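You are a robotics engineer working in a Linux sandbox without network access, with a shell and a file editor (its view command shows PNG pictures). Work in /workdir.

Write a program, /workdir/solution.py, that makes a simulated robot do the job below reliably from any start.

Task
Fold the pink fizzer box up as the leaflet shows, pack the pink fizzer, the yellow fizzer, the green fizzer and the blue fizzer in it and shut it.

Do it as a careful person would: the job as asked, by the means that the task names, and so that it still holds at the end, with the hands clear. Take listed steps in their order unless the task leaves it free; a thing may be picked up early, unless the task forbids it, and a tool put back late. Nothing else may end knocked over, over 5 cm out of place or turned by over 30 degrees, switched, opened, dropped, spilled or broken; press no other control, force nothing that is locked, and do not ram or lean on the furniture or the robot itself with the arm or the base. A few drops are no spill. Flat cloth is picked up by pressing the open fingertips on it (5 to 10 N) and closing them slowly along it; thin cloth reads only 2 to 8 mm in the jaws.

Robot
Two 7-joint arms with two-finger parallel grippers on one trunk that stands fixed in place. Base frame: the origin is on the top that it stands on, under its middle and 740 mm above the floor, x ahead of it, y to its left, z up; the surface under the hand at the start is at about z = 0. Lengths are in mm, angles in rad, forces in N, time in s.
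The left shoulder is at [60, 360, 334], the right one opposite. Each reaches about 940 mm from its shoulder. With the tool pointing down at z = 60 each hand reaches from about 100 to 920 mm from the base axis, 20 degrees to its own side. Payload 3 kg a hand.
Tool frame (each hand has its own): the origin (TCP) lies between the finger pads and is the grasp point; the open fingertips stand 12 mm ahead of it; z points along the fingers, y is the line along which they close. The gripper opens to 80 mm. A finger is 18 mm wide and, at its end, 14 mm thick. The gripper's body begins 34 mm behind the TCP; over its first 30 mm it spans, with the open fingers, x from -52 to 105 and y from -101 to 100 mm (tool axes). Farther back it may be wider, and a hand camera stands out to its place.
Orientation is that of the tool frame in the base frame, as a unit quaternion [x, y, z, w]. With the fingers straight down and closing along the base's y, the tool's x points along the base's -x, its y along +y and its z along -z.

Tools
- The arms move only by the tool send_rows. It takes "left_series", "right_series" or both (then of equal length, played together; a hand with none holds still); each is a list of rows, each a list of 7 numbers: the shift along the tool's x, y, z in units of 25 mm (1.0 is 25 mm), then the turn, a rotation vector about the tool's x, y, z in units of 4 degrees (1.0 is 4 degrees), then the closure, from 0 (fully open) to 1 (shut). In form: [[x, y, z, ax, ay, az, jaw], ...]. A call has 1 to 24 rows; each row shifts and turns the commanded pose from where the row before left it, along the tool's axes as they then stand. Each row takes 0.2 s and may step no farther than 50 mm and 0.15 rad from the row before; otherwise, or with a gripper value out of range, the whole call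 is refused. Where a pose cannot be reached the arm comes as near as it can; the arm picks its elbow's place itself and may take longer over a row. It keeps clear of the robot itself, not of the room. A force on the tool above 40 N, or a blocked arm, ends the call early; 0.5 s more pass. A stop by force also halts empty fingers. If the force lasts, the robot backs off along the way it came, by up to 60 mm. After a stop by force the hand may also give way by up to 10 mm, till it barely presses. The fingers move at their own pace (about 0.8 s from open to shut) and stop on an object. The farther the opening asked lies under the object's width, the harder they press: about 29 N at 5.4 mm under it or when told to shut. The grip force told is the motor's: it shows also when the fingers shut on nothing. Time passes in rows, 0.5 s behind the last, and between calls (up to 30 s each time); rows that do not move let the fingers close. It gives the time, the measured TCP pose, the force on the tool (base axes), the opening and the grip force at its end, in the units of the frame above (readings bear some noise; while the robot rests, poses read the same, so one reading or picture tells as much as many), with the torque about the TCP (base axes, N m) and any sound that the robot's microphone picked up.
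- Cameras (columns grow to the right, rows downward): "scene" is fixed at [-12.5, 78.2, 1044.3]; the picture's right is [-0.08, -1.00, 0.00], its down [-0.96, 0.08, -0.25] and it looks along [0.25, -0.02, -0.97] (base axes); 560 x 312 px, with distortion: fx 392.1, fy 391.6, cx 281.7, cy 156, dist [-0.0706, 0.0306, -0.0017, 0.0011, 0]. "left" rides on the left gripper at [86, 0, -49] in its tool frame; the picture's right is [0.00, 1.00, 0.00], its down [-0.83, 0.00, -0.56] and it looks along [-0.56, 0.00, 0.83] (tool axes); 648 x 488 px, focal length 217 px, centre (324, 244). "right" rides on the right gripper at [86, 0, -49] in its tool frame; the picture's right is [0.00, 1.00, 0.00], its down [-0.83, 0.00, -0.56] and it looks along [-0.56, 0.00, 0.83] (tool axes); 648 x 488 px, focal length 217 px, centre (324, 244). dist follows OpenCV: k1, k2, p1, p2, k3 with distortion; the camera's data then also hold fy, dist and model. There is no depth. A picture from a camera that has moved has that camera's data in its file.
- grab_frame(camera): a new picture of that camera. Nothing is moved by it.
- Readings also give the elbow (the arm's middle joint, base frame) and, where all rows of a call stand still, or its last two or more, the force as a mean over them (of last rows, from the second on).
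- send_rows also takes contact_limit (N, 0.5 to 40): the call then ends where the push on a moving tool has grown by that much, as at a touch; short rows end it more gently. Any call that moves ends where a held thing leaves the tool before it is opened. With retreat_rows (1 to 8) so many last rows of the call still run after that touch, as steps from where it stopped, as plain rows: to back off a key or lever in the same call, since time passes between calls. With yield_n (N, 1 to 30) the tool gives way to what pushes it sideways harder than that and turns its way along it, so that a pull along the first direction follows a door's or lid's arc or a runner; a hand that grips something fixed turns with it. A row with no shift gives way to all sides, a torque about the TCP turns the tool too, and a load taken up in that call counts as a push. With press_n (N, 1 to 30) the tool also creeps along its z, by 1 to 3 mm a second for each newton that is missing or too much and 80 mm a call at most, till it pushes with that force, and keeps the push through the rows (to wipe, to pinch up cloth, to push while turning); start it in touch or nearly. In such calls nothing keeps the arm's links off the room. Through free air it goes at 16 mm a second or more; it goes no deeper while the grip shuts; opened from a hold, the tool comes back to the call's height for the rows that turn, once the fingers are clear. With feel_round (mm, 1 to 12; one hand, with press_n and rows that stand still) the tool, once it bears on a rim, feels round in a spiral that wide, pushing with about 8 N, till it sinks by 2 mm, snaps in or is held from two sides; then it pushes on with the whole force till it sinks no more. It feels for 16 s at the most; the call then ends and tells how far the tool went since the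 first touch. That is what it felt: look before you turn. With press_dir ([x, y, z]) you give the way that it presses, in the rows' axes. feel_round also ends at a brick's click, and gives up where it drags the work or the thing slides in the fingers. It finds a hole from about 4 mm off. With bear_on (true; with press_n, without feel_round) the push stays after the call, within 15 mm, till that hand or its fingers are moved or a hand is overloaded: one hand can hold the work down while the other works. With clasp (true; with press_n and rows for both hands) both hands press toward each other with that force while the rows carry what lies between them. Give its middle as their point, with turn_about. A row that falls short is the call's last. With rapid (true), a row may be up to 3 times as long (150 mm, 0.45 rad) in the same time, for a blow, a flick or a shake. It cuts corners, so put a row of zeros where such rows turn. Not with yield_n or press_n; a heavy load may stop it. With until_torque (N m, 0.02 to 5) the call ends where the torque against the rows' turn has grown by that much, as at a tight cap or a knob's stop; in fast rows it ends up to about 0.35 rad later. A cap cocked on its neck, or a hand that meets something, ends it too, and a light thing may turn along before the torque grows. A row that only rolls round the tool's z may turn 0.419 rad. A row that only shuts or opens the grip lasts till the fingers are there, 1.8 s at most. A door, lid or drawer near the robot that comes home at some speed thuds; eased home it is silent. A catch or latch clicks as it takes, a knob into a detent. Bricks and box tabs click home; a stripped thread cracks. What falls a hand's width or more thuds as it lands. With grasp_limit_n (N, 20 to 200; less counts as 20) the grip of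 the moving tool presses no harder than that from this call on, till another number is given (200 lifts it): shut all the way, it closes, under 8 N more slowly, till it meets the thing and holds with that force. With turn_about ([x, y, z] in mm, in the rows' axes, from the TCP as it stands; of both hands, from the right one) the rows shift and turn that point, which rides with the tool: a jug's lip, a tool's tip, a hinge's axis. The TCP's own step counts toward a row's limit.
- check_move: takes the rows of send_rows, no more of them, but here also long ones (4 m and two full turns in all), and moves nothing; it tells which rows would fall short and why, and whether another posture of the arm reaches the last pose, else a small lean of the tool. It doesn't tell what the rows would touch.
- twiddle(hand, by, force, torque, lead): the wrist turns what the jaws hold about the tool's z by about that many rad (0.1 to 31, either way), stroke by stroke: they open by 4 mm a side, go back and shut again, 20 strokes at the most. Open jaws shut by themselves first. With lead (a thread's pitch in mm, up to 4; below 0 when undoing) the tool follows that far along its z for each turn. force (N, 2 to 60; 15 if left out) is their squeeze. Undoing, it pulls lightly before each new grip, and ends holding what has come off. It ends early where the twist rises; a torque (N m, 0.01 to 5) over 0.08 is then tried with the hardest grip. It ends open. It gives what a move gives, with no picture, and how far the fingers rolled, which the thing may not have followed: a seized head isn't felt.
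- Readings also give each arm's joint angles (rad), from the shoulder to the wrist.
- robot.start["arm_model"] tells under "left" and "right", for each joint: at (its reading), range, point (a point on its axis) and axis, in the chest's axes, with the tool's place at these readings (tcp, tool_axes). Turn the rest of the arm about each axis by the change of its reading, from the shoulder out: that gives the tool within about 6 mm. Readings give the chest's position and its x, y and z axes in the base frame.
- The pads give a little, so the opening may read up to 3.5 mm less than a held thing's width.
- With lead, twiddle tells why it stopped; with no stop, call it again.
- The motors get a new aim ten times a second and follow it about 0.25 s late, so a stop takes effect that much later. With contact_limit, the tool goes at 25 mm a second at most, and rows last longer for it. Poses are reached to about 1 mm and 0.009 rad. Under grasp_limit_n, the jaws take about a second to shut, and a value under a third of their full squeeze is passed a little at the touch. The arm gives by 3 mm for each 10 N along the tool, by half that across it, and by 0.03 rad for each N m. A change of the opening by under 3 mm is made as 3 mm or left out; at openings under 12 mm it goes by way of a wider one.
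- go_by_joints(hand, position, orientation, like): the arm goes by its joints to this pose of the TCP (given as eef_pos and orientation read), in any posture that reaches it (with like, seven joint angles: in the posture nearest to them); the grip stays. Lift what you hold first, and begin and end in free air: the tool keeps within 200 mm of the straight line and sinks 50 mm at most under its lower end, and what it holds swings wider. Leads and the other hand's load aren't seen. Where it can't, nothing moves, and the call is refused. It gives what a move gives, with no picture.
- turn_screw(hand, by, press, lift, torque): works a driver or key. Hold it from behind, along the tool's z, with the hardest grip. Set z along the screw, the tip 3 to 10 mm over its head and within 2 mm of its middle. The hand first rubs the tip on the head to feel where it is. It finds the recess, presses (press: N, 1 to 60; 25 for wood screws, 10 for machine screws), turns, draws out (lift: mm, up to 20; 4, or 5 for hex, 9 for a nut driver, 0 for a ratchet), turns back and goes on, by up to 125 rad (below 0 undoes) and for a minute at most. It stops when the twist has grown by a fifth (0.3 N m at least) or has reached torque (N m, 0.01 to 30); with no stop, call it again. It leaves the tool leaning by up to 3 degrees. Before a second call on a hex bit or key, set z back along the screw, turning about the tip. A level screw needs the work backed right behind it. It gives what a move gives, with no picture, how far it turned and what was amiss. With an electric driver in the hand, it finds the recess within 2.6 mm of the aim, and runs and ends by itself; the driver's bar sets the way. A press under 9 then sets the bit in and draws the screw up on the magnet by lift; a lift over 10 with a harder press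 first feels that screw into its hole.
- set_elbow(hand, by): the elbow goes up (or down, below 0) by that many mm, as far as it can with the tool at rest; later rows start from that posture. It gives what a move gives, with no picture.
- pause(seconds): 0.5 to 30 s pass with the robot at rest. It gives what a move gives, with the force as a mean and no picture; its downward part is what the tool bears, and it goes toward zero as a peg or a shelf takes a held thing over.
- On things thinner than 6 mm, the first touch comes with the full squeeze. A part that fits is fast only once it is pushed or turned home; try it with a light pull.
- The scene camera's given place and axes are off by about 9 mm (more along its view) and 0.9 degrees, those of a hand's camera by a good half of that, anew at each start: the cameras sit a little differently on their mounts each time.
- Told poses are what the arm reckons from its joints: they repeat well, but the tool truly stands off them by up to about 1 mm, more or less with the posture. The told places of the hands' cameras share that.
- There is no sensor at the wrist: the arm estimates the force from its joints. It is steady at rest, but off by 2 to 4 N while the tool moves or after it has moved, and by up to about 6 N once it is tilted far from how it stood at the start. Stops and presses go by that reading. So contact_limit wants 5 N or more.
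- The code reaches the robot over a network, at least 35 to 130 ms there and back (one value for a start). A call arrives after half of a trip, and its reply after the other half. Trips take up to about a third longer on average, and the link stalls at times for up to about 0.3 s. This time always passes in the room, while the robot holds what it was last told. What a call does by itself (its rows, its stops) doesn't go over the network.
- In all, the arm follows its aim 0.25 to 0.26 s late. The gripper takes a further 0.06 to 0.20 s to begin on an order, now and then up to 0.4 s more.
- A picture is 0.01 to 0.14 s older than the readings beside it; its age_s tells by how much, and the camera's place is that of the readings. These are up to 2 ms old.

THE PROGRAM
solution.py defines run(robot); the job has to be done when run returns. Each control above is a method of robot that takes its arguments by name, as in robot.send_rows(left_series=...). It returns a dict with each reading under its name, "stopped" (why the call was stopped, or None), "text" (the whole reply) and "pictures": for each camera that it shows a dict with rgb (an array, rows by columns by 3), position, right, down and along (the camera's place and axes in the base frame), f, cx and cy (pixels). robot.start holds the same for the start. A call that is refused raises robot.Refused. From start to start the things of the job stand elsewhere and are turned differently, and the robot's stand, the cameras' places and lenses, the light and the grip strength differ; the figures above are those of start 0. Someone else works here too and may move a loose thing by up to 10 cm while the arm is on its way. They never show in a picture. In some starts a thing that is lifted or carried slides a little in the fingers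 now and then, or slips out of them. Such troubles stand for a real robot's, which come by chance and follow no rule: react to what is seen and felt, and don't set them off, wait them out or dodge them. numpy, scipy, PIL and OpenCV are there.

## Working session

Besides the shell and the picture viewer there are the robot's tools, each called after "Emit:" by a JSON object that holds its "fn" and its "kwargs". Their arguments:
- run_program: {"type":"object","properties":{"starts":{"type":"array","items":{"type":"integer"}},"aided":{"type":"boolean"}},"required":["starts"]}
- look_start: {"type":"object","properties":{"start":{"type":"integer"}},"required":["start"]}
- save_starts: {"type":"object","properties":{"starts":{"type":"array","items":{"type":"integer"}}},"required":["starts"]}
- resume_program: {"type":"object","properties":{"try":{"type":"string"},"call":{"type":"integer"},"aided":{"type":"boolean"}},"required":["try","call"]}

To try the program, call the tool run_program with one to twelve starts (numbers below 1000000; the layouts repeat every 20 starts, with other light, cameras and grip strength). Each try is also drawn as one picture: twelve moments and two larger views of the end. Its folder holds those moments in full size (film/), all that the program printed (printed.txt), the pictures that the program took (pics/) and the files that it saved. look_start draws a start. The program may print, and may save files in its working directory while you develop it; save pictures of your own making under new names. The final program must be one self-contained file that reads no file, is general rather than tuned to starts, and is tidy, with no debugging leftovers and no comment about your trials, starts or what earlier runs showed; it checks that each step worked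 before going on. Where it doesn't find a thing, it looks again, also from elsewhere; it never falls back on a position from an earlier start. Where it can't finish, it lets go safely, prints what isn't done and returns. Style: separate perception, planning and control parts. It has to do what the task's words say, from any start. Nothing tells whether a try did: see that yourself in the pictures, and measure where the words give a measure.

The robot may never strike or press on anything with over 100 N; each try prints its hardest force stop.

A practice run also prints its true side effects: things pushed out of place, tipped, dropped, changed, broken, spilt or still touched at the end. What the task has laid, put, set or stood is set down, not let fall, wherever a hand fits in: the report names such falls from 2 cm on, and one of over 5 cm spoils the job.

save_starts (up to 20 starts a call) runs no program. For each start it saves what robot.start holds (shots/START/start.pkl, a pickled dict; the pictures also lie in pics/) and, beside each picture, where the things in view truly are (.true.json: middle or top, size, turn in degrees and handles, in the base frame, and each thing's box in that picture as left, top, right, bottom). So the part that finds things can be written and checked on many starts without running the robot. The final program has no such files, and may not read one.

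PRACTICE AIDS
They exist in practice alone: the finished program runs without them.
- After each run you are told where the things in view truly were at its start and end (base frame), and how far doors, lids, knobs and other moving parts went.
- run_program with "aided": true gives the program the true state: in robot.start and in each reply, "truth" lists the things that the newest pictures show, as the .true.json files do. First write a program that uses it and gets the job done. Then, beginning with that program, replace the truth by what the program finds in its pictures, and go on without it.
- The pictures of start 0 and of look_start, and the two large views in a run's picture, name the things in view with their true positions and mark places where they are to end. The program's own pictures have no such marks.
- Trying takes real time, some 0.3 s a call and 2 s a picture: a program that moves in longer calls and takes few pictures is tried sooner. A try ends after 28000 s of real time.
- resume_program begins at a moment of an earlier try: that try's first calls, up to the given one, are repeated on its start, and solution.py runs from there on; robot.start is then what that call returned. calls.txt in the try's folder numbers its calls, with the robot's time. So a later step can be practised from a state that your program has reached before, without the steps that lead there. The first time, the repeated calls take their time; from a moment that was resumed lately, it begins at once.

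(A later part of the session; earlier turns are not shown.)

Emit:
{"fn": "resume_program", "kwargs": {"try": "121_start162", "call": 348, "aided": true}}

```text
start 162: the program ran to its end; ended at 842 s after 81 calls; force stops 0; side effects: none; picture: runs/125_start162/film.png
truly, at the start (base frame, mm): pink fizzer box middle [314.0, -41.0, 2.0], turned -126.0 degrees; pink fizzer middle [286.0, 306.0, 13.0], turned 44.0 degrees; yellow fizzer middle [340.0, 359.0, 13.0], turned 44.0 degrees; green fizzer middle [233.0, 361.0, 13.0], turned 44.0 degrees; blue fizzer middle [288.0, 414.0, 13.0], turned 44.0 degrees; fizzer box leaflet middle [592.0, 205.0, 133.0], turned -92.0 degrees; pink fizzer box left back ear middle [451.0, -14.0, 2.0], turned to 0.0 degrees (shut 90.0, open 0.0); pink fizzer box left lid wing middle [521.0, -77.0, 2.0], turned to 0.0 degrees (shut 90.0, open 0.0); pink fizzer box left side middle [375.0, 42.0, 2.0], turned to 0.0 degrees (shut 90.0, open 0.0); pink fizzer box back wall middle [391.0, -97.0, 2.0], turned to -0.0 degrees (shut 90.0, open 0.0); pink fizzer box lid middle [464.0, -151.0, 2.0], turned to 0.0 degrees (shut 90.0, open 0.0); pink fizzer box left front ear middle [296.0, 100.0, 2.0], turned to -0.0 degrees (shut 90.0, open 0.0); pink fizzer box lid flap middle [534.0, -202.0, 2.0], turned to 0.0 degrees (shut 90.0, open 0.0)
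truly, at the end (base frame, mm): pink fizzer box middle [310.0, 1.0, 2.0], turned 176.0 degrees; pink fizzer middle [286.0, 306.0, 13.0], turned 44.0 degrees; pink fizzer box inside top [310.0, 0.0, 3.0], turned 176.0 degrees; yellow fizzer middle [340.0, 359.0, 13.0], turned 44.0 degrees; green fizzer middle [233.0, 361.0, 13.0], turned 44.0 degrees; blue fizzer middle [288.0, 414.0, 13.0], turned 44.0 degrees; pink fizzer box wall top middle [314.0, 72.0, 45.0], turned to 86.4 degrees (shut 90.0, open 0.0); pink fizzer box left lid wing middle [375.0, -192.0, 18.0], turned to 89.8 degrees (shut 90.0, open 0.0); pink fizzer box front wall middle [315.0, 76.0, 23.0], turned to 89.3 degrees (shut 90.0, open 0.0); pink fizzer box inner wall middle [314.0, 68.0, 24.0], turned to 92.6 degrees (shut 90.0, open 0.0); pink fizzer box left side middle [391.0, -4.0, 23.0], turned to 89.7 degrees (shut 90.0, open 0.0); pink fizzer box left back ear middle [362.0, -75.0, 23.0], turned to 85.6 degrees (shut 90.0, open 0.0); pink fizzer box lid middle [298.0, -185.0, 2.0], turned to 0.0 degrees (shut 90.0, open 0.0); pink fizzer box lid flap middle [293.0, -270.0, 2.0], turned to 0.2 degrees (shut 90.0, open 0.0); pink fizzer box right side middle [228.0, 7.0, 23.0], turned to 88.9 degrees (shut 90.0, open 0.0); pink fizzer box back wall middle [304.0, -94.0, 2.0], turned to -0.0 degrees (shut 90.0, open 0.0)
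truly, parts that move: pink fizzer box left back ear turns from 90 (shut) to 0 (open) degrees: 0 at the start, 0 to 85.7 on the way, 85.6 at the end; pink fizzer box left lid wing turns from 90 (shut) to 0 (open) degrees: 0 at the start, 0 to 151 on the way, 89.8 at the end; pink fizzer box left side turns from 90 (shut) to 0 (open) degrees: 0 at the start, 0 to 89.7 on the way, 89.7 at the end; pink fizzer box back wall turns from 90 (shut) to 0 (open) degrees: -0 at the start, -0.1 to 0.1 on the way, -0 at the end; pink fizzer box lid turns from 90 (shut) to 0 (open) degrees: 0 at the start, 0 to 0.1 on the way, 0 at the end; pink fizzer box left front ear turns from 90 (shut) to 0 (open) degrees: -0 at the start, -0 to 89.5 on the way, 89.5 at the end; pink fizzer box lid flap turns from 90 (shut) to 0 (open) degrees: 0 at the start, 0 to 0.2 on the way, 0.2 at the end; pink fizzer box wall top turns from 90 (shut) to 0 (open) degrees: 86.5 at the start, 86.4 to 86.5 on the way, 86.4 at the end
Stopped, because practice ends. Not done: the lid's wings and flap are not folded; the fizzers are not all packed; the lid is not shut.
```

```bash
cd /workdir; sh dev/wl
```

```text
runs/125_start162
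== folding the right lid wing up  lc rc
  push -27 1.3 l[20.1  2.1  0.6] w80 F[26 -2  6] fw=89 wt=86 iw=93 Rs=89 RFe=90 RBe=90 Ls=90 LFe=90 LBe=86 box
  up l[17.5  1.4 14.7] w80 F[24  2  4] Rw=24 box=374,-11,2/178/0
  prised Rw=8 box=368,-8,2/176/0
  push -31 2.6 l[19.6  2.1  0.2] w80 F[28 -1  6] box=381,-9,2/176/0
  up l[13.5  2.5 18.2] w80 F[22 -1 10] Rw=40 box=380,-9,2/176/0
   resync left [-2.5 -0.3 -1.8] [ 0.4 -0.9  0.6] 1.7
  prised Rw=19 box=369,-7,2/175/0
  fold l[15.8  0.4 20. ] w42 F[6 0 1] r[96.1  0.4  1.7] w77 F[13  0  1] Rw=46 Lw=2 box=375,-7,2/175/1
== dragging the box to where the arms have room [54.  0.  0.] la ra
  dragged l[-54.2 -25.7  16. ] w3 F[ 0 -1  1] Rw=22 box=320,-2,2/175/0
== folding the left lid wing up  ra lc
  push -30 1.4 r[13.7 -0.6  1.5] w80 F[26 -1  3] Rw=28 box=300,-1,2/175/0
  up r[ 8.6 -0.7 17.3] w80 F[21 -1  2] Rw=31 Lw=29 box=299,-1,2/175/0
  prised Rw=21 Lw=10 box=309,1,2/177/0
  fold r[-23.9   0.5  12. ] w40 F[4 1 5] l[95.   0.4  3.6] w79 F[5 0 1] Lw=151 box=305,2,2/177/0
GIVE UP practice ends
```

```bash
cd /workdir; sh dev/fin; cp solution.py w/final_c.py; cp -r src src_126
```

```text
2240 lines; longest 118 []
unused ['run']
 local 1468 roles {'box'}
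 local 1473 play {'box'}
 local 1520 roles {'box'}
 local 1524 play {'box'}
 local 1561 roles {'box'}
 local 1565 play {'box'}
 local 1758 due {'tries'}
 local 1768 roles {'box'}
 local 1773 play {'box'}
 local 1816 due {'tries'}
 local 2000 due {'tries'}
undefined {'refusal', 'trouble', 'halt'}
```

Emit:
{"fn": "run_program", "kwargs": {"starts": [166,170,171,175,176,177,178,179,181,182,185,193]}}

```text
start 166: the program ran to its end; ended at 1499 s after 793 calls; force stops 0; side effects: none; picture: runs/126_start166/film.png
truly, at the start (base frame, mm): pink fizzer box middle [234.0, -74.0, 2.0], turned 157.0 degrees; pink fizzer middle [323.0, 290.0, 13.0], turned 141.0 degrees; pink fizzer box inside top [233.0, -76.0, 3.0], turned 157.0 degrees; yellow fizzer middle [264.0, 338.0, 13.0], turned 141.0 degrees; green fizzer middle [275.0, 231.0, 13.0], turned 141.0 degrees; blue fizzer middle [216.0, 278.0, 13.0], turned 141.0 degrees; fizzer box leaflet middle [547.0, 188.0, 133.0], turned -81.0 degrees; fizzer tray middle [269.0, 284.0, 6.0], turned 141.0 degrees; pink fizzer box left front ear middle [366.0, -24.0, 2.0], turned to -0.0 degrees (shut 90.0, open 0.0); pink fizzer box left side middle [329.0, -114.0, 2.0], turned to 0.0 degrees (shut 90.0, open 0.0); pink fizzer box inner wall middle [290.0, 60.0, 2.0], turned to 0.0 degrees (shut 90.0, open 0.0)
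truly, at the end (base frame, mm): pink fizzer box inside top [311.0, -96.0, 3.0], turned -162.0 degrees; pink fizzer box back wall middle [334.0, -166.0, 23.0], turned to 87.2 degrees (shut 90.0, open 0.0); pink fizzer box lid middle [312.0, -101.0, 43.0], turned to 94.0 degrees (shut 90.0, open 0.0); fizzer box leaflet middle [547.0, 188.0, 133.0], turned -81.0 degrees; pink fizzer box wall top middle [288.0, -27.0, 45.0], turned to 87.0 degrees (shut 90.0, open 0.0); pink fizzer box left lid wing middle [385.0, -74.0, 27.0], turned to 87.9 degrees (shut 90.0, open 0.0); pink fizzer box left side middle [388.0, -69.0, 23.0], turned to 89.7 degrees (shut 90.0, open 0.0); pink fizzer box front wall middle [287.0, -24.0, 23.0], turned to 89.3 degrees (shut 90.0, open 0.0); pink fizzer box inner wall middle [289.0, -30.0, 24.0], turned to 92.0 degrees (shut 90.0, open 0.0); pink fizzer box lid flap middle [290.0, -35.0, 25.0], turned to 85.6 degrees (shut 90.0, open 0.0); pink fizzer box right lid wing middle [239.0, -123.0, 27.0], turned to 90.5 degrees (shut 90.0, open 0.0); pink fizzer box right side middle [233.0, -120.0, 23.0], turned to 89.6 degrees (shut 90.0, open 0.0); fizzer tray middle [270.0, 287.0, 6.0], turned 140.0 degrees; purple t-shirt middle [574.0, -419.0, 29.0], its own corners (two of the hem, then the upper outer ends) [[544.0, -433.0, 7.0], [570.0, -440.0, 1.0], [634.0, -508.0, 1.0], [549.0, -322.0, 2.0]], the middle of its top edge [620.0, -405.0, 2.0], 22% lying open
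truly, parts that move: pink fizzer box left front ear turns from 90 (shut) to 0 (open) degrees: -0 at the start, -6.9 to 142.4 on the way, 89.5 at the end; pink fizzer box left side turns from 90 (shut) to 0 (open) degrees: 0 at the start, 0 to 139.5 on the way, 89.7 at the end; pink fizzer box inner wall turns from 90 (shut) to 0 (open) degrees: 0 at the start, 0 to 110.8 on the way, 92 at the end; pink fizzer box wall top turns from 90 (shut) to 0 (open) degrees: -0 at the start, -0 to 97.7 on the way, 87 at the end; pink fizzer box front wall turns from 90 (shut) to 0 (open) degrees: -0 at the start, -0.1 to 91.5 on the way, 89.3 at the end; pink fizzer box right front ear turns from 90 (shut) to 0 (open) degrees: -0 at the start, -1.1 to 146.3 on the way, 89.5 at the end; pink fizzer box left back ear turns from 90 (shut) to 0 (open) degrees: 0 at the start, -7.2 to 143.5 on the way, 89.3 at the end; pink fizzer box left lid wing turns from 90 (shut) to 0 (open) degrees: 0 at the start, 0 to 148.2 on the way, 87.9 at the end
While folding the left side up: right hand out of reach, approached as far as the arm can: row 9 (row 9: joint 6, 7 at its end (1 is at the shoulder); short by 3.0 mm and 0.035 rad)
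While packing the yellow fizzer: right hand out of reach, approached as far as the arm can: row 1 (row 1: the arm would meet the robot's body; short by 4.0 mm and 0.0 rad)
The box is folded, packed and shut.

start 170: the program ran to its end; ended at 1215 s after 605 calls; force stops 0; side effects: none; picture: runs/126_start170/film.png
truly, at the start (base frame, mm): pink fizzer box middle [318.0, -70.0, 2.0], turned -134.0 degrees; pink fizzer middle [304.0, 262.0, 13.0], turned -67.0 degrees; pink fizzer box inside top [319.0, -72.0, 3.0], turned -134.0 degrees; yellow fizzer middle [334.0, 192.0, 13.0], turned -67.0 degrees; green fizzer middle [373.0, 292.0, 13.0], turned -67.0 degrees; blue fizzer middle [403.0, 222.0, 13.0], turned -67.0 degrees; fizzer box leaflet middle [604.0, 176.0, 133.0], turned -90.0 degrees; fizzer tray middle [354.0, 242.0, 6.0], turned -67.0 degrees; pink fizzer box left lid wing middle [518.0, -136.0, 2.0], turned to 0.0 degrees (shut 90.0, open 0.0); pink fizzer box left back ear middle [458.0, -63.0, 2.0], turned to 0.0 degrees (shut 90.0, open 0.0); pink fizzer box lid flap middle [513.0, -261.0, 2.0], turned to 0.0 degrees (shut 90.0, open 0.0); pink fizzer box lid middle [451.0, -201.0, 2.0], turned to 0.0 degrees (shut 90.0, open 0.0); pink fizzer box left side middle [390.0, 3.0, 2.0], turned to 0.0 degrees (shut 90.0, open 0.0); pink fizzer box back wall middle [387.0, -137.0, 2.0], turned to -0.0 degrees (shut 90.0, open 0.0); pink fizzer box left front ear middle [320.0, 72.0, 2.0], turned to -0.0 degrees (shut 90.0, open 0.0); purple t-shirt middle [626.0, -422.0, 31.0], its own corners (two of the hem, then the upper outer ends) [[594.0, -433.0, 9.0], [620.0, -440.0, 1.0], [684.0, -508.0, 1.0], [599.0, -322.0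, 2.0]], the middle of its top edge [670.0, -405.0, 2.0], 21% lying open
truly, at the end (base frame, mm): pink fizzer box inside top [332.0, -85.0, 3.0], turned -166.0 degrees; pink fizzer box back wall middle [349.0, -157.0, 23.0], turned to 86.9 degrees (shut 90.0, open 0.0); pink fizzer box lid middle [333.0, -91.0, 46.0], turned to 91.8 degrees (shut 90.0, open 0.0); pink fizzer box wall top middle [314.0, -15.0, 45.0], turned to 88.6 degrees (shut 90.0, open 0.0); pink fizzer box left lid wing middle [408.0, -69.0, 30.0], turned to 87.9 degrees (shut 90.0, open 0.0); pink fizzer box lid flap middle [316.0, -23.0, 30.0], turned to 87.4 degrees (shut 90.0, open 0.0); pink fizzer box front wall middle [314.0, -11.0, 23.0], turned to 89.3 degrees (shut 90.0, open 0.0); pink fizzer box inner wall middle [315.0, -18.0, 24.0], turned to 90.5 degrees (shut 90.0, open 0.0); fizzer tray middle [352.0, 240.0, 6.0], turned -66.0 degrees; pink fizzer box left side middle [411.0, -64.0, 23.0], turned to 89.5 degrees (shut 90.0, open 0.0); pink fizzer box right lid wing middle [257.0, -106.0, 30.0], turned to 87.4 degrees (shut 90.0, open 0.0); pink fizzer box right side middle [252.0, -103.0, 23.0], turned to 89.5 degrees (shut 90.0, open 0.0); fizzer box leaflet middle [604.0, 176.0, 133.0], turned -90.0 degrees; purple t-shirt middle [623.0, -419.0, 28.0], its own corners (two of the hem, then the upper outer ends) [[594.0, -433.0, 7.0], [620.0, -440.0, 1.0], [684.0, -508.0, 1.0], [599.0, -322.0, 2.0]], the middle of its top edge [669.0, -405.0, 2.0], 22% lying open
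truly, parts that move: pink fizzer box left lid wing turns from 90 (shut) to 0 (open) degrees: 0 at the start, -0.1 to 148.4 on the way, 87.9 at the end; pink fizzer box left back ear turns from 90 (shut) to 0 (open) degrees: 0 at the start, -7.1 to 151.3 on the way, 89.3 at the end; pink fizzer box lid flap turns from 90 (shut) to 0 (open) degrees: 0 at the start, 0 to 130.6 on the way, 87.4 at the end; pink fizzer box lid turns from 90 (shut) to 0 (open) degrees: 0 at the start, -0.1 to 92.2 on the way, 91.8 at the end; pink fizzer box left side turns from 90 (shut) to 0 (open) degrees: 0 at the start, 0 to 139.5 on the way, 89.5 at the end; pink fizzer box back wall turns from 90 (shut) to 0 (open) degrees: -0 at the start, -1 to 90.6 on the way, 86.9 at the end; pink fizzer box left front ear turns from 90 (shut) to 0 (open) degrees: -0 at the start, -6.8 to 143.9 on the way, 89.5 at the end; pink fizzer box right lid wing turns from 90 (shut) to 0 (open) degrees: 0 at the start, 0 to 143.7 on the way, 87.4 at the end
The box is folded, packed and shut.

start 171: the program ran to its end; ended at 1185 s after 597 calls; force stops 0; side effects: none; picture: runs/126_start171/film.png
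truly, at the start (base frame, mm): pink fizzer box middle [262.0, 1.0, 2.0], turned -154.0 degrees; pink fizzer middle [386.0, 295.0, 13.0], turned 49.0 degrees; pink fizzer box inside top [262.0, 0.0, 3.0], turned -154.0 degrees; yellow fizzer middle [437.0, 352.0, 13.0], turned 49.0 degrees; green fizzer middle [329.0, 345.0, 13.0], turned 49.0 degrees; blue fizzer middle [380.0, 402.0, 13.0], turned 49.0 degrees; fizzer tray middle [383.0, 348.0, 6.0], turned 49.0 degrees; fizzer box leaflet middle [623.0, 221.0, 133.0], turned -90.0 degrees; pink fizzer box left back ear middle [395.0, -40.0, 2.0], turned to 0.0 degrees (shut 90.0, open 0.0); pink fizzer box left lid wing middle [427.0, -129.0, 2.0], turned to 0.0 degrees (shut 90.0, open 0.0); pink fizzer box left side middle [355.0, 46.0, 2.0], turned to 0.0 degrees (shut 90.0, open 0.0); pink fizzer box left front ear middle [312.0, 134.0, 2.0], turned to -0.0 degrees (shut 90.0, open 0.0); pink fizzer box back wall middle [303.0, -85.0, 2.0], turned to -0.0 degrees (shut 90.0, open 0.0); pink fizzer box lid middle [342.0, -167.0, 2.0], turned to 0.0 degrees (shut 90.0, open 0.0); pink fizzer box inner wall middle [199.0, 132.0, 2.0], turned to 0.0 degrees (shut 90.0, open 0.0); pink fizzer box lid flap middle [379.0, -244.0, 2.0], turned to 0.0 degrees (shut 90.0, open 0.0)
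truly, at the end (base frame, mm): pink fizzer box inside top [323.0, -84.0, 3.0], turned -166.0 degrees; pink fizzer box back wall middle [341.0, -154.0, 23.0], turned to 89.0 degrees (shut 90.0, open 0.0); pink fizzer box wall top middle [306.0, -13.0, 45.0], turned to 83.3 degrees (shut 90.0, open 0.0); pink fizzer box lid middle [324.0, -88.0, 42.0], turned to 93.3 degrees (shut 90.0, open 0.0); pink fizzer box front wall middle [305.0, -10.0, 23.0], turned to 89.4 degrees (shut 90.0, open 0.0); pink fizzer box left lid wing middle [398.0, -67.0, 25.0], turned to 90.7 degrees (shut 90.0, open 0.0); pink fizzer box inner wall middle [307.0, -17.0, 24.0], turned to 95.7 degrees (shut 90.0, open 0.0); pink fizzer box left side middle [402.0, -62.0, 23.0], turned to 89.7 degrees (shut 90.0, open 0.0); pink fizzer box lid flap middle [308.0, -21.0, 22.0], turned to 86.7 degrees (shut 90.0, open 0.0); pink fizzer box right lid wing middle [249.0, -105.0, 25.0], turned to 88.9 degrees (shut 90.0, open 0.0); pink fizzer box right side middle [244.0, -102.0, 23.0], turned to 89.4 degrees (shut 90.0, open 0.0); fizzer box leaflet middle [623.0, 221.0, 133.0], turned -90.0 degrees; fizzer tray middle [384.0, 349.0, 6.0], turned 48.0 degrees; purple t-shirt middle [624.0, -370.0, 30.0], its own corners (two of the hem, then the upper outer ends) [[594.0, -383.0, 8.0], [620.0, -390.0, 1.0], [684.0, -458.0, 1.0], [599.0, -272.0, 2.0]], the middle of its top edge [670.0, -355.0, 2.0], 22% lying open
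truly, parts that move: pink fizzer box left back ear turns from 90 (shut) to 0 (open) degrees: 0 at the start, -8.2 to 154.6 on the way, 91 at the end; pink fizzer box left lid wing turns from 90 (shut) to 0 (open) degrees: 0 at the start, 0 to 152.8 on the way, 90.7 at the end; pink fizzer box left side turns from 90 (shut) to 0 (open) degrees: 0 at the start, 0 to 140 on the way, 89.7 at the end; pink fizzer box left front ear turns from 90 (shut) to 0 (open) degrees: -0 at the start, -7.9 to 142.5 on the way, 89.5 at the end; pink fizzer box back wall turns from 90 (shut) to 0 (open) degrees: -0 at the start, -1.4 to 90.6 on the way, 89 at the end; pink fizzer box lid turns from 90 (shut) to 0 (open) degrees: 0 at the start, -0.1 to 93.3 on the way, 93.3 at the end; pink fizzer box inner wall turns from 90 (shut) to 0 (open) degrees: 0 at the start, 0 to 108.3 on the way, 95.7 at the end; pink fizzer box lid flap turns from 90 (shut) to 0 (open) degrees: 0 at the start, 0 to 118.9 on the way, 86.7 at the end
The box is folded, packed and shut.

start 175: the program ran to its end; ended at 1286 s after 647 calls; force stops 0; side effects: none; picture: runs/126_start175/film.png
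truly, at the start (base frame, mm): pink fizzer box middle [282.0, 145.0, 2.0], turned -114.0 degrees; pink fizzer middle [206.0, 662.0, 13.0], turned -125.0 degrees; pink fizzer box inside top [284.0, 144.0, 3.0], turned -114.0 degrees; yellow fizzer middle [162.0, 600.0, 13.0], turned -125.0 degrees; green fizzer middle [268.0, 618.0, 13.0], turned -125.0 degrees; blue fizzer middle [224.0, 556.0, 13.0], turned -125.0 degrees; pink fizzer box lid flap middle [531.0, 34.0, 3.0], turned to 0.0 degrees (shut 90.0, open 0.0); pink fizzer box left lid wing middle [493.0, 153.0, 2.0], turned to -0.0 degrees (shut 90.0, open 0.0); pink fizzer box lid middle [452.0, 69.0, 2.0], turned to 0.3 degrees (shut 90.0, open 0.0); pink fizzer box left back ear middle [411.0, 200.0, 2.0], turned to 0.0 degrees (shut 90.0, open 0.0); purple t-shirt middle [576.0, -122.0, 31.0], its own corners (two of the hem, then the upper outer ends) [[544.0, -133.0, 9.0], [570.0, -140.0, 1.0], [634.0, -208.0, 1.0], [549.0, -22.0, 1.0]], the middle of its top edge [620.0, -105.0, 2.0], 21% lying open; pink fizzer box right lid wing middle [417.0, -17.0, 2.0], turned to -0.0 degrees (shut 90.0, open 0.0); pink fizzer box back wall middle [370.0, 106.0, 2.0], turned to 0.2 degrees (shut 90.0, open 0.0); pink fizzer box right back ear middle [327.0, 12.0, 2.0], turned to 0.0 degrees (shut 90.0, open 0.0); fizzer tray middle [215.0, 609.0, 6.0], turned -125.0 degrees; pink fizzer box left side middle [325.0, 239.0, 2.0], turned to 0.0 degrees (shut 90.0, open 0.0)
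truly, at the end (base frame, mm): pink fizzer box middle [366.0, -51.0, 2.0], turned -171.0 degrees; pink fizzer box inside top [366.0, -53.0, 3.0], turned -171.0 degrees; green fizzer middle [268.0, 618.0, 13.0], turned -125.0 degrees; blue fizzer middle [224.0, 556.0, 13.0], turned -125.0 degrees; pink fizzer box wall top middle [355.0, 19.0, 45.0], turned to 86.2 degrees (shut 90.0, open 0.0); pink fizzer box left lid wing middle [470.0, -227.0, 18.0], turned to 92.3 degrees (shut 90.0, open 0.0); pink fizzer box right lid wing middle [319.0, -250.0, 18.0], turned to 92.4 degrees (shut 90.0, open 0.0); pink fizzer box lid middle [394.0, -236.0, 2.0], turned to 0.1 degrees (shut 90.0, open 0.0); pink fizzer box front wall middle [355.0, 22.0, 23.0], turned to 89.3 degrees (shut 90.0, open 0.0); pink fizzer box left back ear middle [433.0, -112.0, 23.0], turned to 91.6 degrees (shut 90.0, open 0.0); pink fizzer box inner wall middle [356.0, 15.0, 24.0], turned to 92.8 degrees (shut 90.0, open 0.0); pink fizzer box right back ear middle [320.0, -130.0, 23.0], turned to 90.3 degrees (shut 90.0, open 0.0); pink fizzer box back wall middle [381.0, -146.0, 2.0], turned to 0.0 degrees (shut 90.0, open 0.0); pink fizzer box lid flap middle [407.0, -321.0, 2.0], turned to -0.5 degrees (shut 90.0, open 0.0); pink fizzer box left side middle [447.0, -39.0, 23.0], turned to 89.4 degrees (shut 90.0, open 0.0); purple t-shirt middle [575.0, -121.0, 30.0], its own corners (two of the hem, then the upper outer ends) [[544.0, -133.0, 8.0], [570.0, -140.0, 1.0], [634.0, -208.0, 1.0], [549.0, -22.0, 2.0]], the middle of its top edge [620.0, -105.0, 2.0], 22% lying open
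truly, parts that move: pink fizzer box lid flap turns from 90 (shut) to 0 (open) degrees: 0 at the start, -4.1 to 0.2 on the way, -0.5 at the end; pink fizzer box left lid wing turns from 90 (shut) to 0 (open) degrees: -0 at the start, -0.1 to 155.2 on the way, 92.3 at the end; pink fizzer box lid turns from 90 (shut) to 0 (open) degrees: 0.3 at the start, -0.1 to 0.7 on the way, 0.1 at the end; pink fizzer box left back ear turns from 90 (shut) to 0 (open) degrees: 0 at the start, -13.5 to 154.6 on the way, 91.6 at the end; pink fizzer box right lid wing turns from 90 (shut) to 0 (open) degrees: -0 at the start, -0 to 155.4 on the way, 92.4 at the end; pink fizzer box back wall turns from 90 (shut) to 0 (open) degrees: 0.2 at the start, -1 to 0.4 on the way, 0 at the end; pink fizzer box right back ear turns from 90 (shut) to 0 (open) degrees: 0 at the start, -1.1 to 152.9 on the way, 90.3 at the end; pink fizzer box left side turns from 90 (shut) to 0 (open) degrees: 0 at the start, -0.1 to 142.5 on the way, 89.4 at the end
While shoving the blank to where the arms have room: right hand out of reach, approached as far as the arm can: row 2 (row 2: the arm would meet the robot's body; short by 13.0 mm and 0.0 rad)
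Stopped, because folding the lid flap up did not work. Not done: the lid's wings and flap are not folded; the fizzers are not all packed; the lid is not shut.

start 176: the program ran to its end; ended at 1211 s after 588 calls; force stops 0; side effects: none; picture: runs/126_start176/film.png
truly, at the start (base frame, mm): pink fizzer box middle [298.0, -110.0, 2.0], turned 172.0 degrees; pink fizzer middle [250.0, 282.0, 13.0], turned -117.0 degrees; pink fizzer box inside top [298.0, -112.0, 3.0], turned 172.0 degrees; yellow fizzer middle [216.0, 214.0, 13.0], turned -117.0 degrees; green fizzer middle [318.0, 248.0, 13.0], turned -117.0 degrees; blue fizzer middle [284.0, 180.0, 13.0], turned -117.0 degrees; pink fizzer box left front ear middle [414.0, -27.0, 2.0], turned to -0.0 degrees (shut 90.0, open 0.0); fizzer box leaflet middle [604.0, 203.0, 133.0], turned -90.0 degrees; pink fizzer box left side middle [401.0, -124.0, 2.0], turned to 0.0 degrees (shut 90.0, open 0.0); pink fizzer box wall top middle [315.0, 10.0, 2.0], turned to -0.0 degrees (shut 90.0, open 0.0); pink fizzer box inner wall middle [319.0, 34.0, 2.0], turned to 0.0 degrees (shut 90.0, open 0.0); pink fizzer box front wall middle [312.0, -15.0, 2.0], turned to -0.0 degrees (shut 90.0, open 0.0); pink fizzer box left back ear middle [387.0, -218.0, 2.0], turned to 0.0 degrees (shut 90.0, open 0.0); fizzer tray middle [267.0, 231.0, 6.0], turned -117.0 degrees; pink fizzer box back wall middle [285.0, -205.0, 2.0], turned to -0.0 degrees (shut 90.0, open 0.0)
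truly, at the end (base frame, mm): pink fizzer box inside top [336.0, -84.0, 3.0], turned -171.0 degrees; pink fizzer box back wall middle [347.0, -156.0, 23.0], turned to 89.2 degrees (shut 90.0, open 0.0); pink fizzer box wall top middle [325.0, -13.0, 45.0], turned to 85.4 degrees (shut 90.0, open 0.0); pink fizzer box lid middle [337.0, -88.0, 42.0], turned to 93.3 degrees (shut 90.0, open 0.0); pink fizzer box front wall middle [324.0, -9.0, 23.0], turned to 89.3 degrees (shut 90.0, open 0.0); pink fizzer box inner wall middle [326.0, -16.0, 24.0], turned to 93.6 degrees (shut 90.0, open 0.0); pink fizzer box left side middle [417.0, -70.0, 23.0], turned to 89.6 degrees (shut 90.0, open 0.0); fizzer tray middle [267.0, 231.0, 6.0], turned -117.0 degrees; pink fizzer box right side middle [255.0, -95.0, 23.0], turned to 89.4 degrees (shut 90.0, open 0.0); fizzer box leaflet middle [604.0, 203.0, 133.0], turned -90.0 degrees; purple t-shirt middle [625.0, -422.0, 29.0], its own corners (two of the hem, then the upper outer ends) [[594.0, -433.0, 8.0], [620.0, -440.0, 1.0], [684.0, -508.0, 1.0], [599.0, -322.0, 2.0]], the middle of its top edge [670.0, -405.0, 2.0], 21% lying open
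truly, parts that move: pink fizzer box left front ear turns from 90 (shut) to 0 (open) degrees: -0 at the start, -6.7 to 142.9 on the way, 89.5 at the end; pink fizzer box left side turns from 90 (shut) to 0 (open) degrees: 0 at the start, 0 to 139.4 on the way, 89.6 at the end; pink fizzer box wall top turns from 90 (shut) to 0 (open) degrees: -0 at the start, -0 to 96.8 on the way, 85.4 at the end; pink fizzer box inner wall turns from 90 (shut) to 0 (open) degrees: 0 at the start, 0 to 109.8 on the way, 93.6 at the end; pink fizzer box front wall turns from 90 (shut) to 0 (open) degrees: -0 at the start, -0 to 91.4 on the way, 89.3 at the end; pink fizzer box left back ear turns from 90 (shut) to 0 (open) degrees: 0 at the start, -7 to 154.2 on the way, 91.2 at the end; pink fizzer box back wall turns from 90 (shut) to 0 (open) degrees: -0 at the start, -1.5 to 90.6 on the way, 89.2 at the end; pink fizzer box left lid wing turns from 90 (shut) to 0 (open) degrees: 0 at the start, 0 to 149.9 on the way, 89 at the end
While packing the blue fizzer: the blue fizzer is not in the fingers
The box is folded, packed and shut.

start 177: the program ran to its end; ended at 1378 s after 691 calls; force stops 0; side effects: none; picture: runs/126_start177/film.png
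truly, at the start (base frame, mm): pink fizzer box middle [325.0, -126.0, 2.0], turned 110.0 degrees; pink fizzer middle [398.0, 326.0, 13.0], turned -180.0 degrees; pink fizzer box inside top [324.0, -127.0, 3.0], turned 110.0 degrees; yellow fizzer middle [322.0, 326.0, 13.0], turned -180.0 degrees; green fizzer middle [398.0, 250.0, 13.0], turned -180.0 degrees; blue fizzer middle [322.0, 250.0, 13.0], turned -180.0 degrees; fizzer box leaflet middle [575.0, 168.0, 133.0], turned -92.0 degrees; pink fizzer box inner wall middle [462.0, -77.0, 2.0], turned to 0.0 degrees (shut 90.0, open 0.0); pink fizzer box right front ear middle [382.0, 4.0, 2.0], turned to -0.0 degrees (shut 90.0, open 0.0); fizzer tray middle [360.0, 288.0, 6.0], turned -180.0 degrees; pink fizzer box wall top middle [439.0, -85.0, 2.0], turned to -0.0 degrees (shut 90.0, open 0.0); pink fizzer box front wall middle [415.0, -94.0, 2.0], turned to -0.0 degrees (shut 90.0, open 0.0); pink fizzer box left front ear middle [453.0, -190.0, 2.0], turned to -0.0 degrees (shut 90.0, open 0.0); pink fizzer box right side middle [290.0, -30.0, 2.0], turned to 0.0 degrees (shut 90.0, open 0.0)
truly, at the end (base frame, mm): pink fizzer box inside top [311.0, -70.0, 3.0], turned -162.0 degrees; pink fizzer box wall top middle [289.0, -1.0, 45.0], turned to 89.0 degrees (shut 90.0, open 0.0); pink fizzer box back wall middle [333.0, -140.0, 23.0], turned to 87.0 degrees (shut 90.0, open 0.0); pink fizzer box lid middle [312.0, -75.0, 44.0], turned to 93.1 degrees (shut 90.0, open 0.0); pink fizzer box front wall middle [288.0, 2.0, 23.0], turned to 89.3 degrees (shut 90.0, open 0.0); pink fizzer box lid flap middle [291.0, -9.0, 27.0], turned to 86.3 degrees (shut 90.0, open 0.0); pink fizzer box inner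 wall middle [290.0, -4.0, 23.0], turned to 90.0 degrees (shut 90.0, open 0.0); fizzer box leaflet middle [575.0, 168.0, 133.0], turned -92.0 degrees; pink fizzer box left lid wing middle [385.0, -49.0, 28.0], turned to 88.9 degrees (shut 90.0, open 0.0); pink fizzer box left side middle [388.0, -44.0, 23.0], turned to 89.5 degrees (shut 90.0, open 0.0); fizzer tray middle [360.0, 288.0, 6.0], turned -180.0 degrees; pink fizzer box right side middle [232.0, -93.0, 23.0], turned to 89.6 degrees (shut 90.0, open 0.0); purple t-shirt middle [573.0, -417.0, 27.0], its own corners (two of the hem, then the upper outer ends) [[545.0, -433.0, 6.0], [570.0, -439.0, 1.0], [634.0, -508.0, 1.0], [549.0, -322.0, 2.0]], the middle of its top edge [620.0, -405.0, 2.0], 22% lying open
truly, parts that move: pink fizzer box inner wall turns from 90 (shut) to 0 (open) degrees: 0 at the start, 0 to 109.7 on the way, 90 at the end; pink fizzer box right front ear turns from 90 (shut) to 0 (open) degrees: -0 at the start, -0.1 to 143.1 on the way, 89.6 at the end; pink fizzer box wall top turns from 90 (shut) to 0 (open) degrees: -0 at the start, -0 to 98.4 on the way, 89 at the end; pink fizzer box front wall turns from 90 (shut) to 0 (open) degrees: -0 at the start, -0 to 91.1 on the way, 89.3 at the end; pink fizzer box left front ear turns from 90 (shut) to 0 (open) degrees: -0 at the start, -10.3 to 145.4 on the way, 89.5 at the end; pink fizzer box right side turns from 90 (shut) to 0 (open) degrees: 0 at the start, -0.1 to 134.1 on the way, 89.6 at the end; pink fizzer box left side turns from 90 (shut) to 0 (open) degrees: 0 at the start, -0.1 to 141.1 on the way, 89.5 at the end; pink fizzer box left back ear turns from 90 (shut) to 0 (open) degrees: 0 at the start, -10.6 to 150.3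 on the way, 89.3 at the end
The box is folded, packed and shut.

start 178: the program ran to its end; ended at 414 s after 200 calls; force stops 0; side effects: none; picture: runs/126_start178/film.png
truly, at the start (base frame, mm): pink fizzer box middle [308.0, -162.0, 2.0], turned -124.0 degrees; pink fizzer middle [233.0, 285.0, 13.0], turned -51.0 degrees; pink fizzer box inside top [310.0, -163.0, 3.0], turned -124.0 degrees; yellow fizzer middle [281.0, 226.0, 13.0], turned -51.0 degrees; green fizzer middle [292.0, 333.0, 13.0], turned -51.0 degrees; blue fizzer middle [340.0, 273.0, 13.0], turned -51.0 degrees; fizzer box leaflet middle [550.0, 192.0, 133.0], turned -83.0 degrees; fizzer tray middle [286.0, 279.0, 6.0], turned -51.0 degrees; pink fizzer box left back ear middle [445.0, -130.0, 2.0], turned to 0.0 degrees (shut 90.0, open 0.0); pink fizzer box left lid wing middle [517.0, -191.0, 3.0], turned to -0.0 degrees (shut 90.0, open 0.0); pink fizzer box left side middle [366.0, -76.0, 2.0], turned to 0.0 degrees (shut 90.0, open 0.0); pink fizzer box left front ear middle [285.0, -22.0, 2.0], turned to 0.0 degrees (shut 90.0, open 0.0); pink fizzer box back wall middle [388.0, -216.0, 2.0], turned to 0.3 degrees (shut 90.0, open 0.0); pink fizzer box lid middle [462.0, -266.0, 3.0], turned to 0.6 degrees (shut 90.0, open 0.0)
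truly, at the end (base frame, mm): pink fizzer box middle [333.0, -180.0, 2.0], turned -178.0 degrees; pink fizzer middle [233.0, 285.0, 13.0], turned -51.0 degrees; pink fizzer box inside top [333.0, -181.0, 3.0], turned -178.0 degrees; yellow fizzer middle [281.0, 226.0, 13.0], turned -51.0 degrees; green fizzer middle [292.0, 333.0, 13.0], turned -51.0 degrees; blue fizzer middle [340.0, 273.0, 13.0], turned -51.0 degrees; pink fizzer box left side middle [417.0, -177.0, 23.0], turned to 83.2 degrees (shut 90.0, open 0.0); pink fizzer box left back ear middle [420.0, -272.0, 23.0], turned to -1.3 degrees (shut 90.0, open 0.0); fizzer box leaflet middle [550.0, 192.0, 133.0], turned -83.0 degrees; pink fizzer box back wall middle [336.0, -275.0, 2.0], turned to -0.0 degrees (shut 90.0, open 0.0); pink fizzer box left front ear middle [414.0, -79.0, 23.0], turned to -1.3 degrees (shut 90.0, open 0.0); pink fizzer box right side middle [245.0, -183.0, 22.0], turned to 73.6 degrees (shut 90.0, open 0.0); pink fizzer box right front ear middle [268.0, -109.0, 30.0], turned to 85.0 degrees (shut 90.0, open 0.0); pink fizzer box right back ear middle [248.0, -278.0, 22.0], turned to -1.3 degrees (shut 90.0, open 0.0); pink fizzer box front wall middle [329.0, -84.0, 2.0], turned to 0.1 degrees (shut 90.0, open 0.0); pink fizzer box left lid wing middle [432.0, -365.0, 2.0], turned to 0.5 degrees (shut 90.0, open 0.0)
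truly, parts that move: pink fizzer box left back ear turns from 90 (shut) to 0 (open) degrees: 0 at the start, -9.2 to 0 on the way, -1.3 at the end; pink fizzer box left lid wing turns from 90 (shut) to 0 (open) degrees: -0 at the start, -0 to 0.5 on the way, 0.5 at the end; pink fizzer box left side turns from 90 (shut) to 0 (open) degrees: 0 at the start, 0 to 140.5 on the way, 83.2 at the end; pink fizzer box left front ear turns from 90 (shut) to 0 (open) degrees: 0 at the start, -8.9 to 0 on the way, -1.3 at the end; pink fizzer box back wall turns from 90 (shut) to 0 (open) degrees: 0.3 at the start, -0.2 to 0.5 on the way, -0 at the end; pink fizzer box lid turns from 90 (shut) to 0 (open) degrees: 0.6 at the start, 0 to 1.1 on the way, 0 at the end; pink fizzer box right back ear turns from 90 (shut) to 0 (open) degrees: 0 at the start, -2.2 to 0.1 on the way, -1.3 at the end; pink fizzer box lid flap turns from 90 (shut) to 0 (open) degrees: 0 at the start, -0.5 to 1.1 on the way, 0 at the end
Stopped, because the arms have no room for turning the right back ear in. Not done: the ears are not turned in; the front wall is not latched; the lid's wings and flap are not folded; the fizzers are not all packed; the lid is not shut.

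start 179: the program ran to its end; ended at 1199 s after 605 calls; force stops 0; side effects: none; picture: runs/126_start179/film.png
truly, at the start (base frame, mm): pink fizzer box middle [261.0, 39.0, 2.0], turned 178.0 degrees; pink fizzer middle [354.0, 387.0, 13.0], turned -151.0 degrees; pink fizzer box inside top [261.0, 37.0, 3.0], turned 178.0 degrees; yellow fizzer middle [287.0, 350.0, 13.0], turned -151.0 degrees; green fizzer middle [391.0, 320.0, 13.0], turned -151.0 degrees; blue fizzer middle [324.0, 283.0, 13.0], turned -151.0 degrees; fizzer box leaflet middle [572.0, 251.0, 133.0], turned -89.0 degrees; pink fizzer box left front ear middle [367.0, 133.0, 2.0], turned to -0.0 degrees (shut 90.0, open 0.0); pink fizzer box left side middle [364.0, 35.0, 2.0], turned to 0.0 degrees (shut 90.0, open 0.0); pink fizzer box left back ear middle [360.0, -60.0, 2.0], turned to 0.0 degrees (shut 90.0, open 0.0); pink fizzer box front wall middle [264.0, 135.0, 2.0], turned to -0.0 degrees (shut 90.0, open 0.0); pink fizzer box wall top middle [265.0, 160.0, 2.0], turned to -0.0 degrees (shut 90.0, open 0.0); pink fizzer box inner wall middle [266.0, 184.0, 2.0], turned to 0.0 degrees (shut 90.0, open 0.0); pink fizzer box back wall middle [257.0, -57.0, 2.0], turned to -0.0 degrees (shut 90.0, open 0.0); pink fizzer box left lid wing middle [347.0, -153.0, 2.0], turned to 0.0 degrees (shut 90.0, open 0.0); fizzer tray middle [339.0, 335.0, 6.0], turned -151.0 degrees
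truly, at the end (base frame, mm): pink fizzer box inside top [305.0, -97.0, 3.0], turned -168.0 degrees; pink fizzer box back wall middle [320.0, -168.0, 23.0], turned to 88.6 degrees (shut 90.0, open 0.0); pink fizzer box lid middle [306.0, -101.0, 42.0], turned to 93.7 degrees (shut 90.0, open 0.0); pink fizzer box left lid wing middle [381.0, -83.0, 25.0], turned to 91.2 degrees (shut 90.0, open 0.0); pink fizzer box wall top middle [290.0, -26.0, 45.0], turned to 85.9 degrees (shut 90.0, open 0.0); pink fizzer box left side middle [385.0, -78.0, 23.0], turned to 89.6 degrees (shut 90.0, open 0.0); pink fizzer box front wall middle [289.0, -23.0, 23.0], turned to 89.3 degrees (shut 90.0, open 0.0); pink fizzer box inner wall middle [291.0, -30.0, 24.0], turned to 93.1 degrees (shut 90.0, open 0.0); fizzer box leaflet middle [572.0, 251.0, 133.0], turned -89.0 degrees; pink fizzer box right side middle [225.0, -112.0, 23.0], turned to 89.4 degrees (shut 90.0, open 0.0); purple t-shirt middle [573.0, -368.0, 26.0], its own corners (two of the hem, then the upper outer ends) [[544.0, -383.0, 7.0], [570.0, -390.0, 1.0], [634.0, -458.0, 1.0], [549.0, -272.0, 2.0]], the middle of its top edge [619.0, -355.0, 2.0], 22% lying open; fizzer tray middle [339.0, 335.0, 6.0], turned -151.0 degrees
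truly, parts that move: pink fizzer box left front ear turns from 90 (shut) to 0 (open) degrees: -0 at the start, -9.1 to 145.2 on the way, 89.5 at the end; pink fizzer box left side turns from 90 (shut) to 0 (open) degrees: 0 at the start, 0 to 140.6 on the way, 89.6 at the end; pink fizzer box left back ear turns from 90 (shut) to 0 (open) degrees: 0 at the start, -9.5 to 157 on the way, 91.4 at the end; pink fizzer box front wall turns from 90 (shut) to 0 (open) degrees: -0 at the start, -0 to 91.2 on the way, 89.3 at the end; pink fizzer box wall top turns from 90 (shut) to 0 (open) degrees: -0 at the start, -0.1 to 98.3 on the way, 85.9 at the end; pink fizzer box inner wall turns from 90 (shut) to 0 (open) degrees: 0 at the start, 0 to 106.9 on the way, 93.1 at the end; pink fizzer box back wall turns from 90 (shut) to 0 (open) degrees: -0 at the start, -1.6 to 90.7 on the way, 88.6 at the end; pink fizzer box left lid wing turns from 90 (shut) to 0 (open) degrees: 0 at the start, 0 to 153.5 on the way, 91.2 at the end
The box is folded, packed and shut.

start 181: the program ran to its end; ended at 1365 s after 692 calls; force stops 0; side effects: none; picture: runs/126_start181/film.png
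truly, at the start (base frame, mm): pink fizzer box middle [313.0, -117.0, 2.0], turned 25.0 degrees; pink fizzer middle [204.0, 296.0, 13.0], turned -60.0 degrees; pink fizzer box inside top [313.0, -116.0, 3.0], turned 25.0 degrees; yellow fizzer middle [242.0, 231.0, 13.0], turned -60.0 degrees; green fizzer middle [269.0, 335.0, 13.0], turned -60.0 degrees; blue fizzer middle [308.0, 269.0, 13.0], turned -60.0 degrees; fizzer box leaflet middle [572.0, 153.0, 133.0], turned -87.0 degrees; pink fizzer box right back ear middle [366.0, 13.0, 2.0], turned to 0.0 degrees (shut 90.0, open 0.0); pink fizzer box right side middle [407.0, -73.0, 2.0], turned to 0.0 degrees (shut 90.0, open 0.0); pink fizzer box right lid wing middle [316.0, 94.0, 2.0], turned to 0.0 degrees (shut 90.0, open 0.0); pink fizzer box right front ear middle [448.0, -161.0, 2.0], turned to -0.0 degrees (shut 90.0, open 0.0); pink fizzer box back wall middle [272.0, -31.0, 2.0], turned to -0.0 degrees (shut 90.0, open 0.0); fizzer tray middle [256.0, 283.0, 6.0], turned -60.0 degrees; pink fizzer box lid middle [233.0, 51.0, 2.0], turned to 0.0 degrees (shut 90.0, open 0.0); pink fizzer box front wall middle [355.0, -204.0, 2.0], turned to -0.0 degrees (shut 90.0, open 0.0); pink fizzer box lid flap middle [197.0, 129.0, 2.0], turned to 0.0 degrees (shut 90.0, open 0.0)
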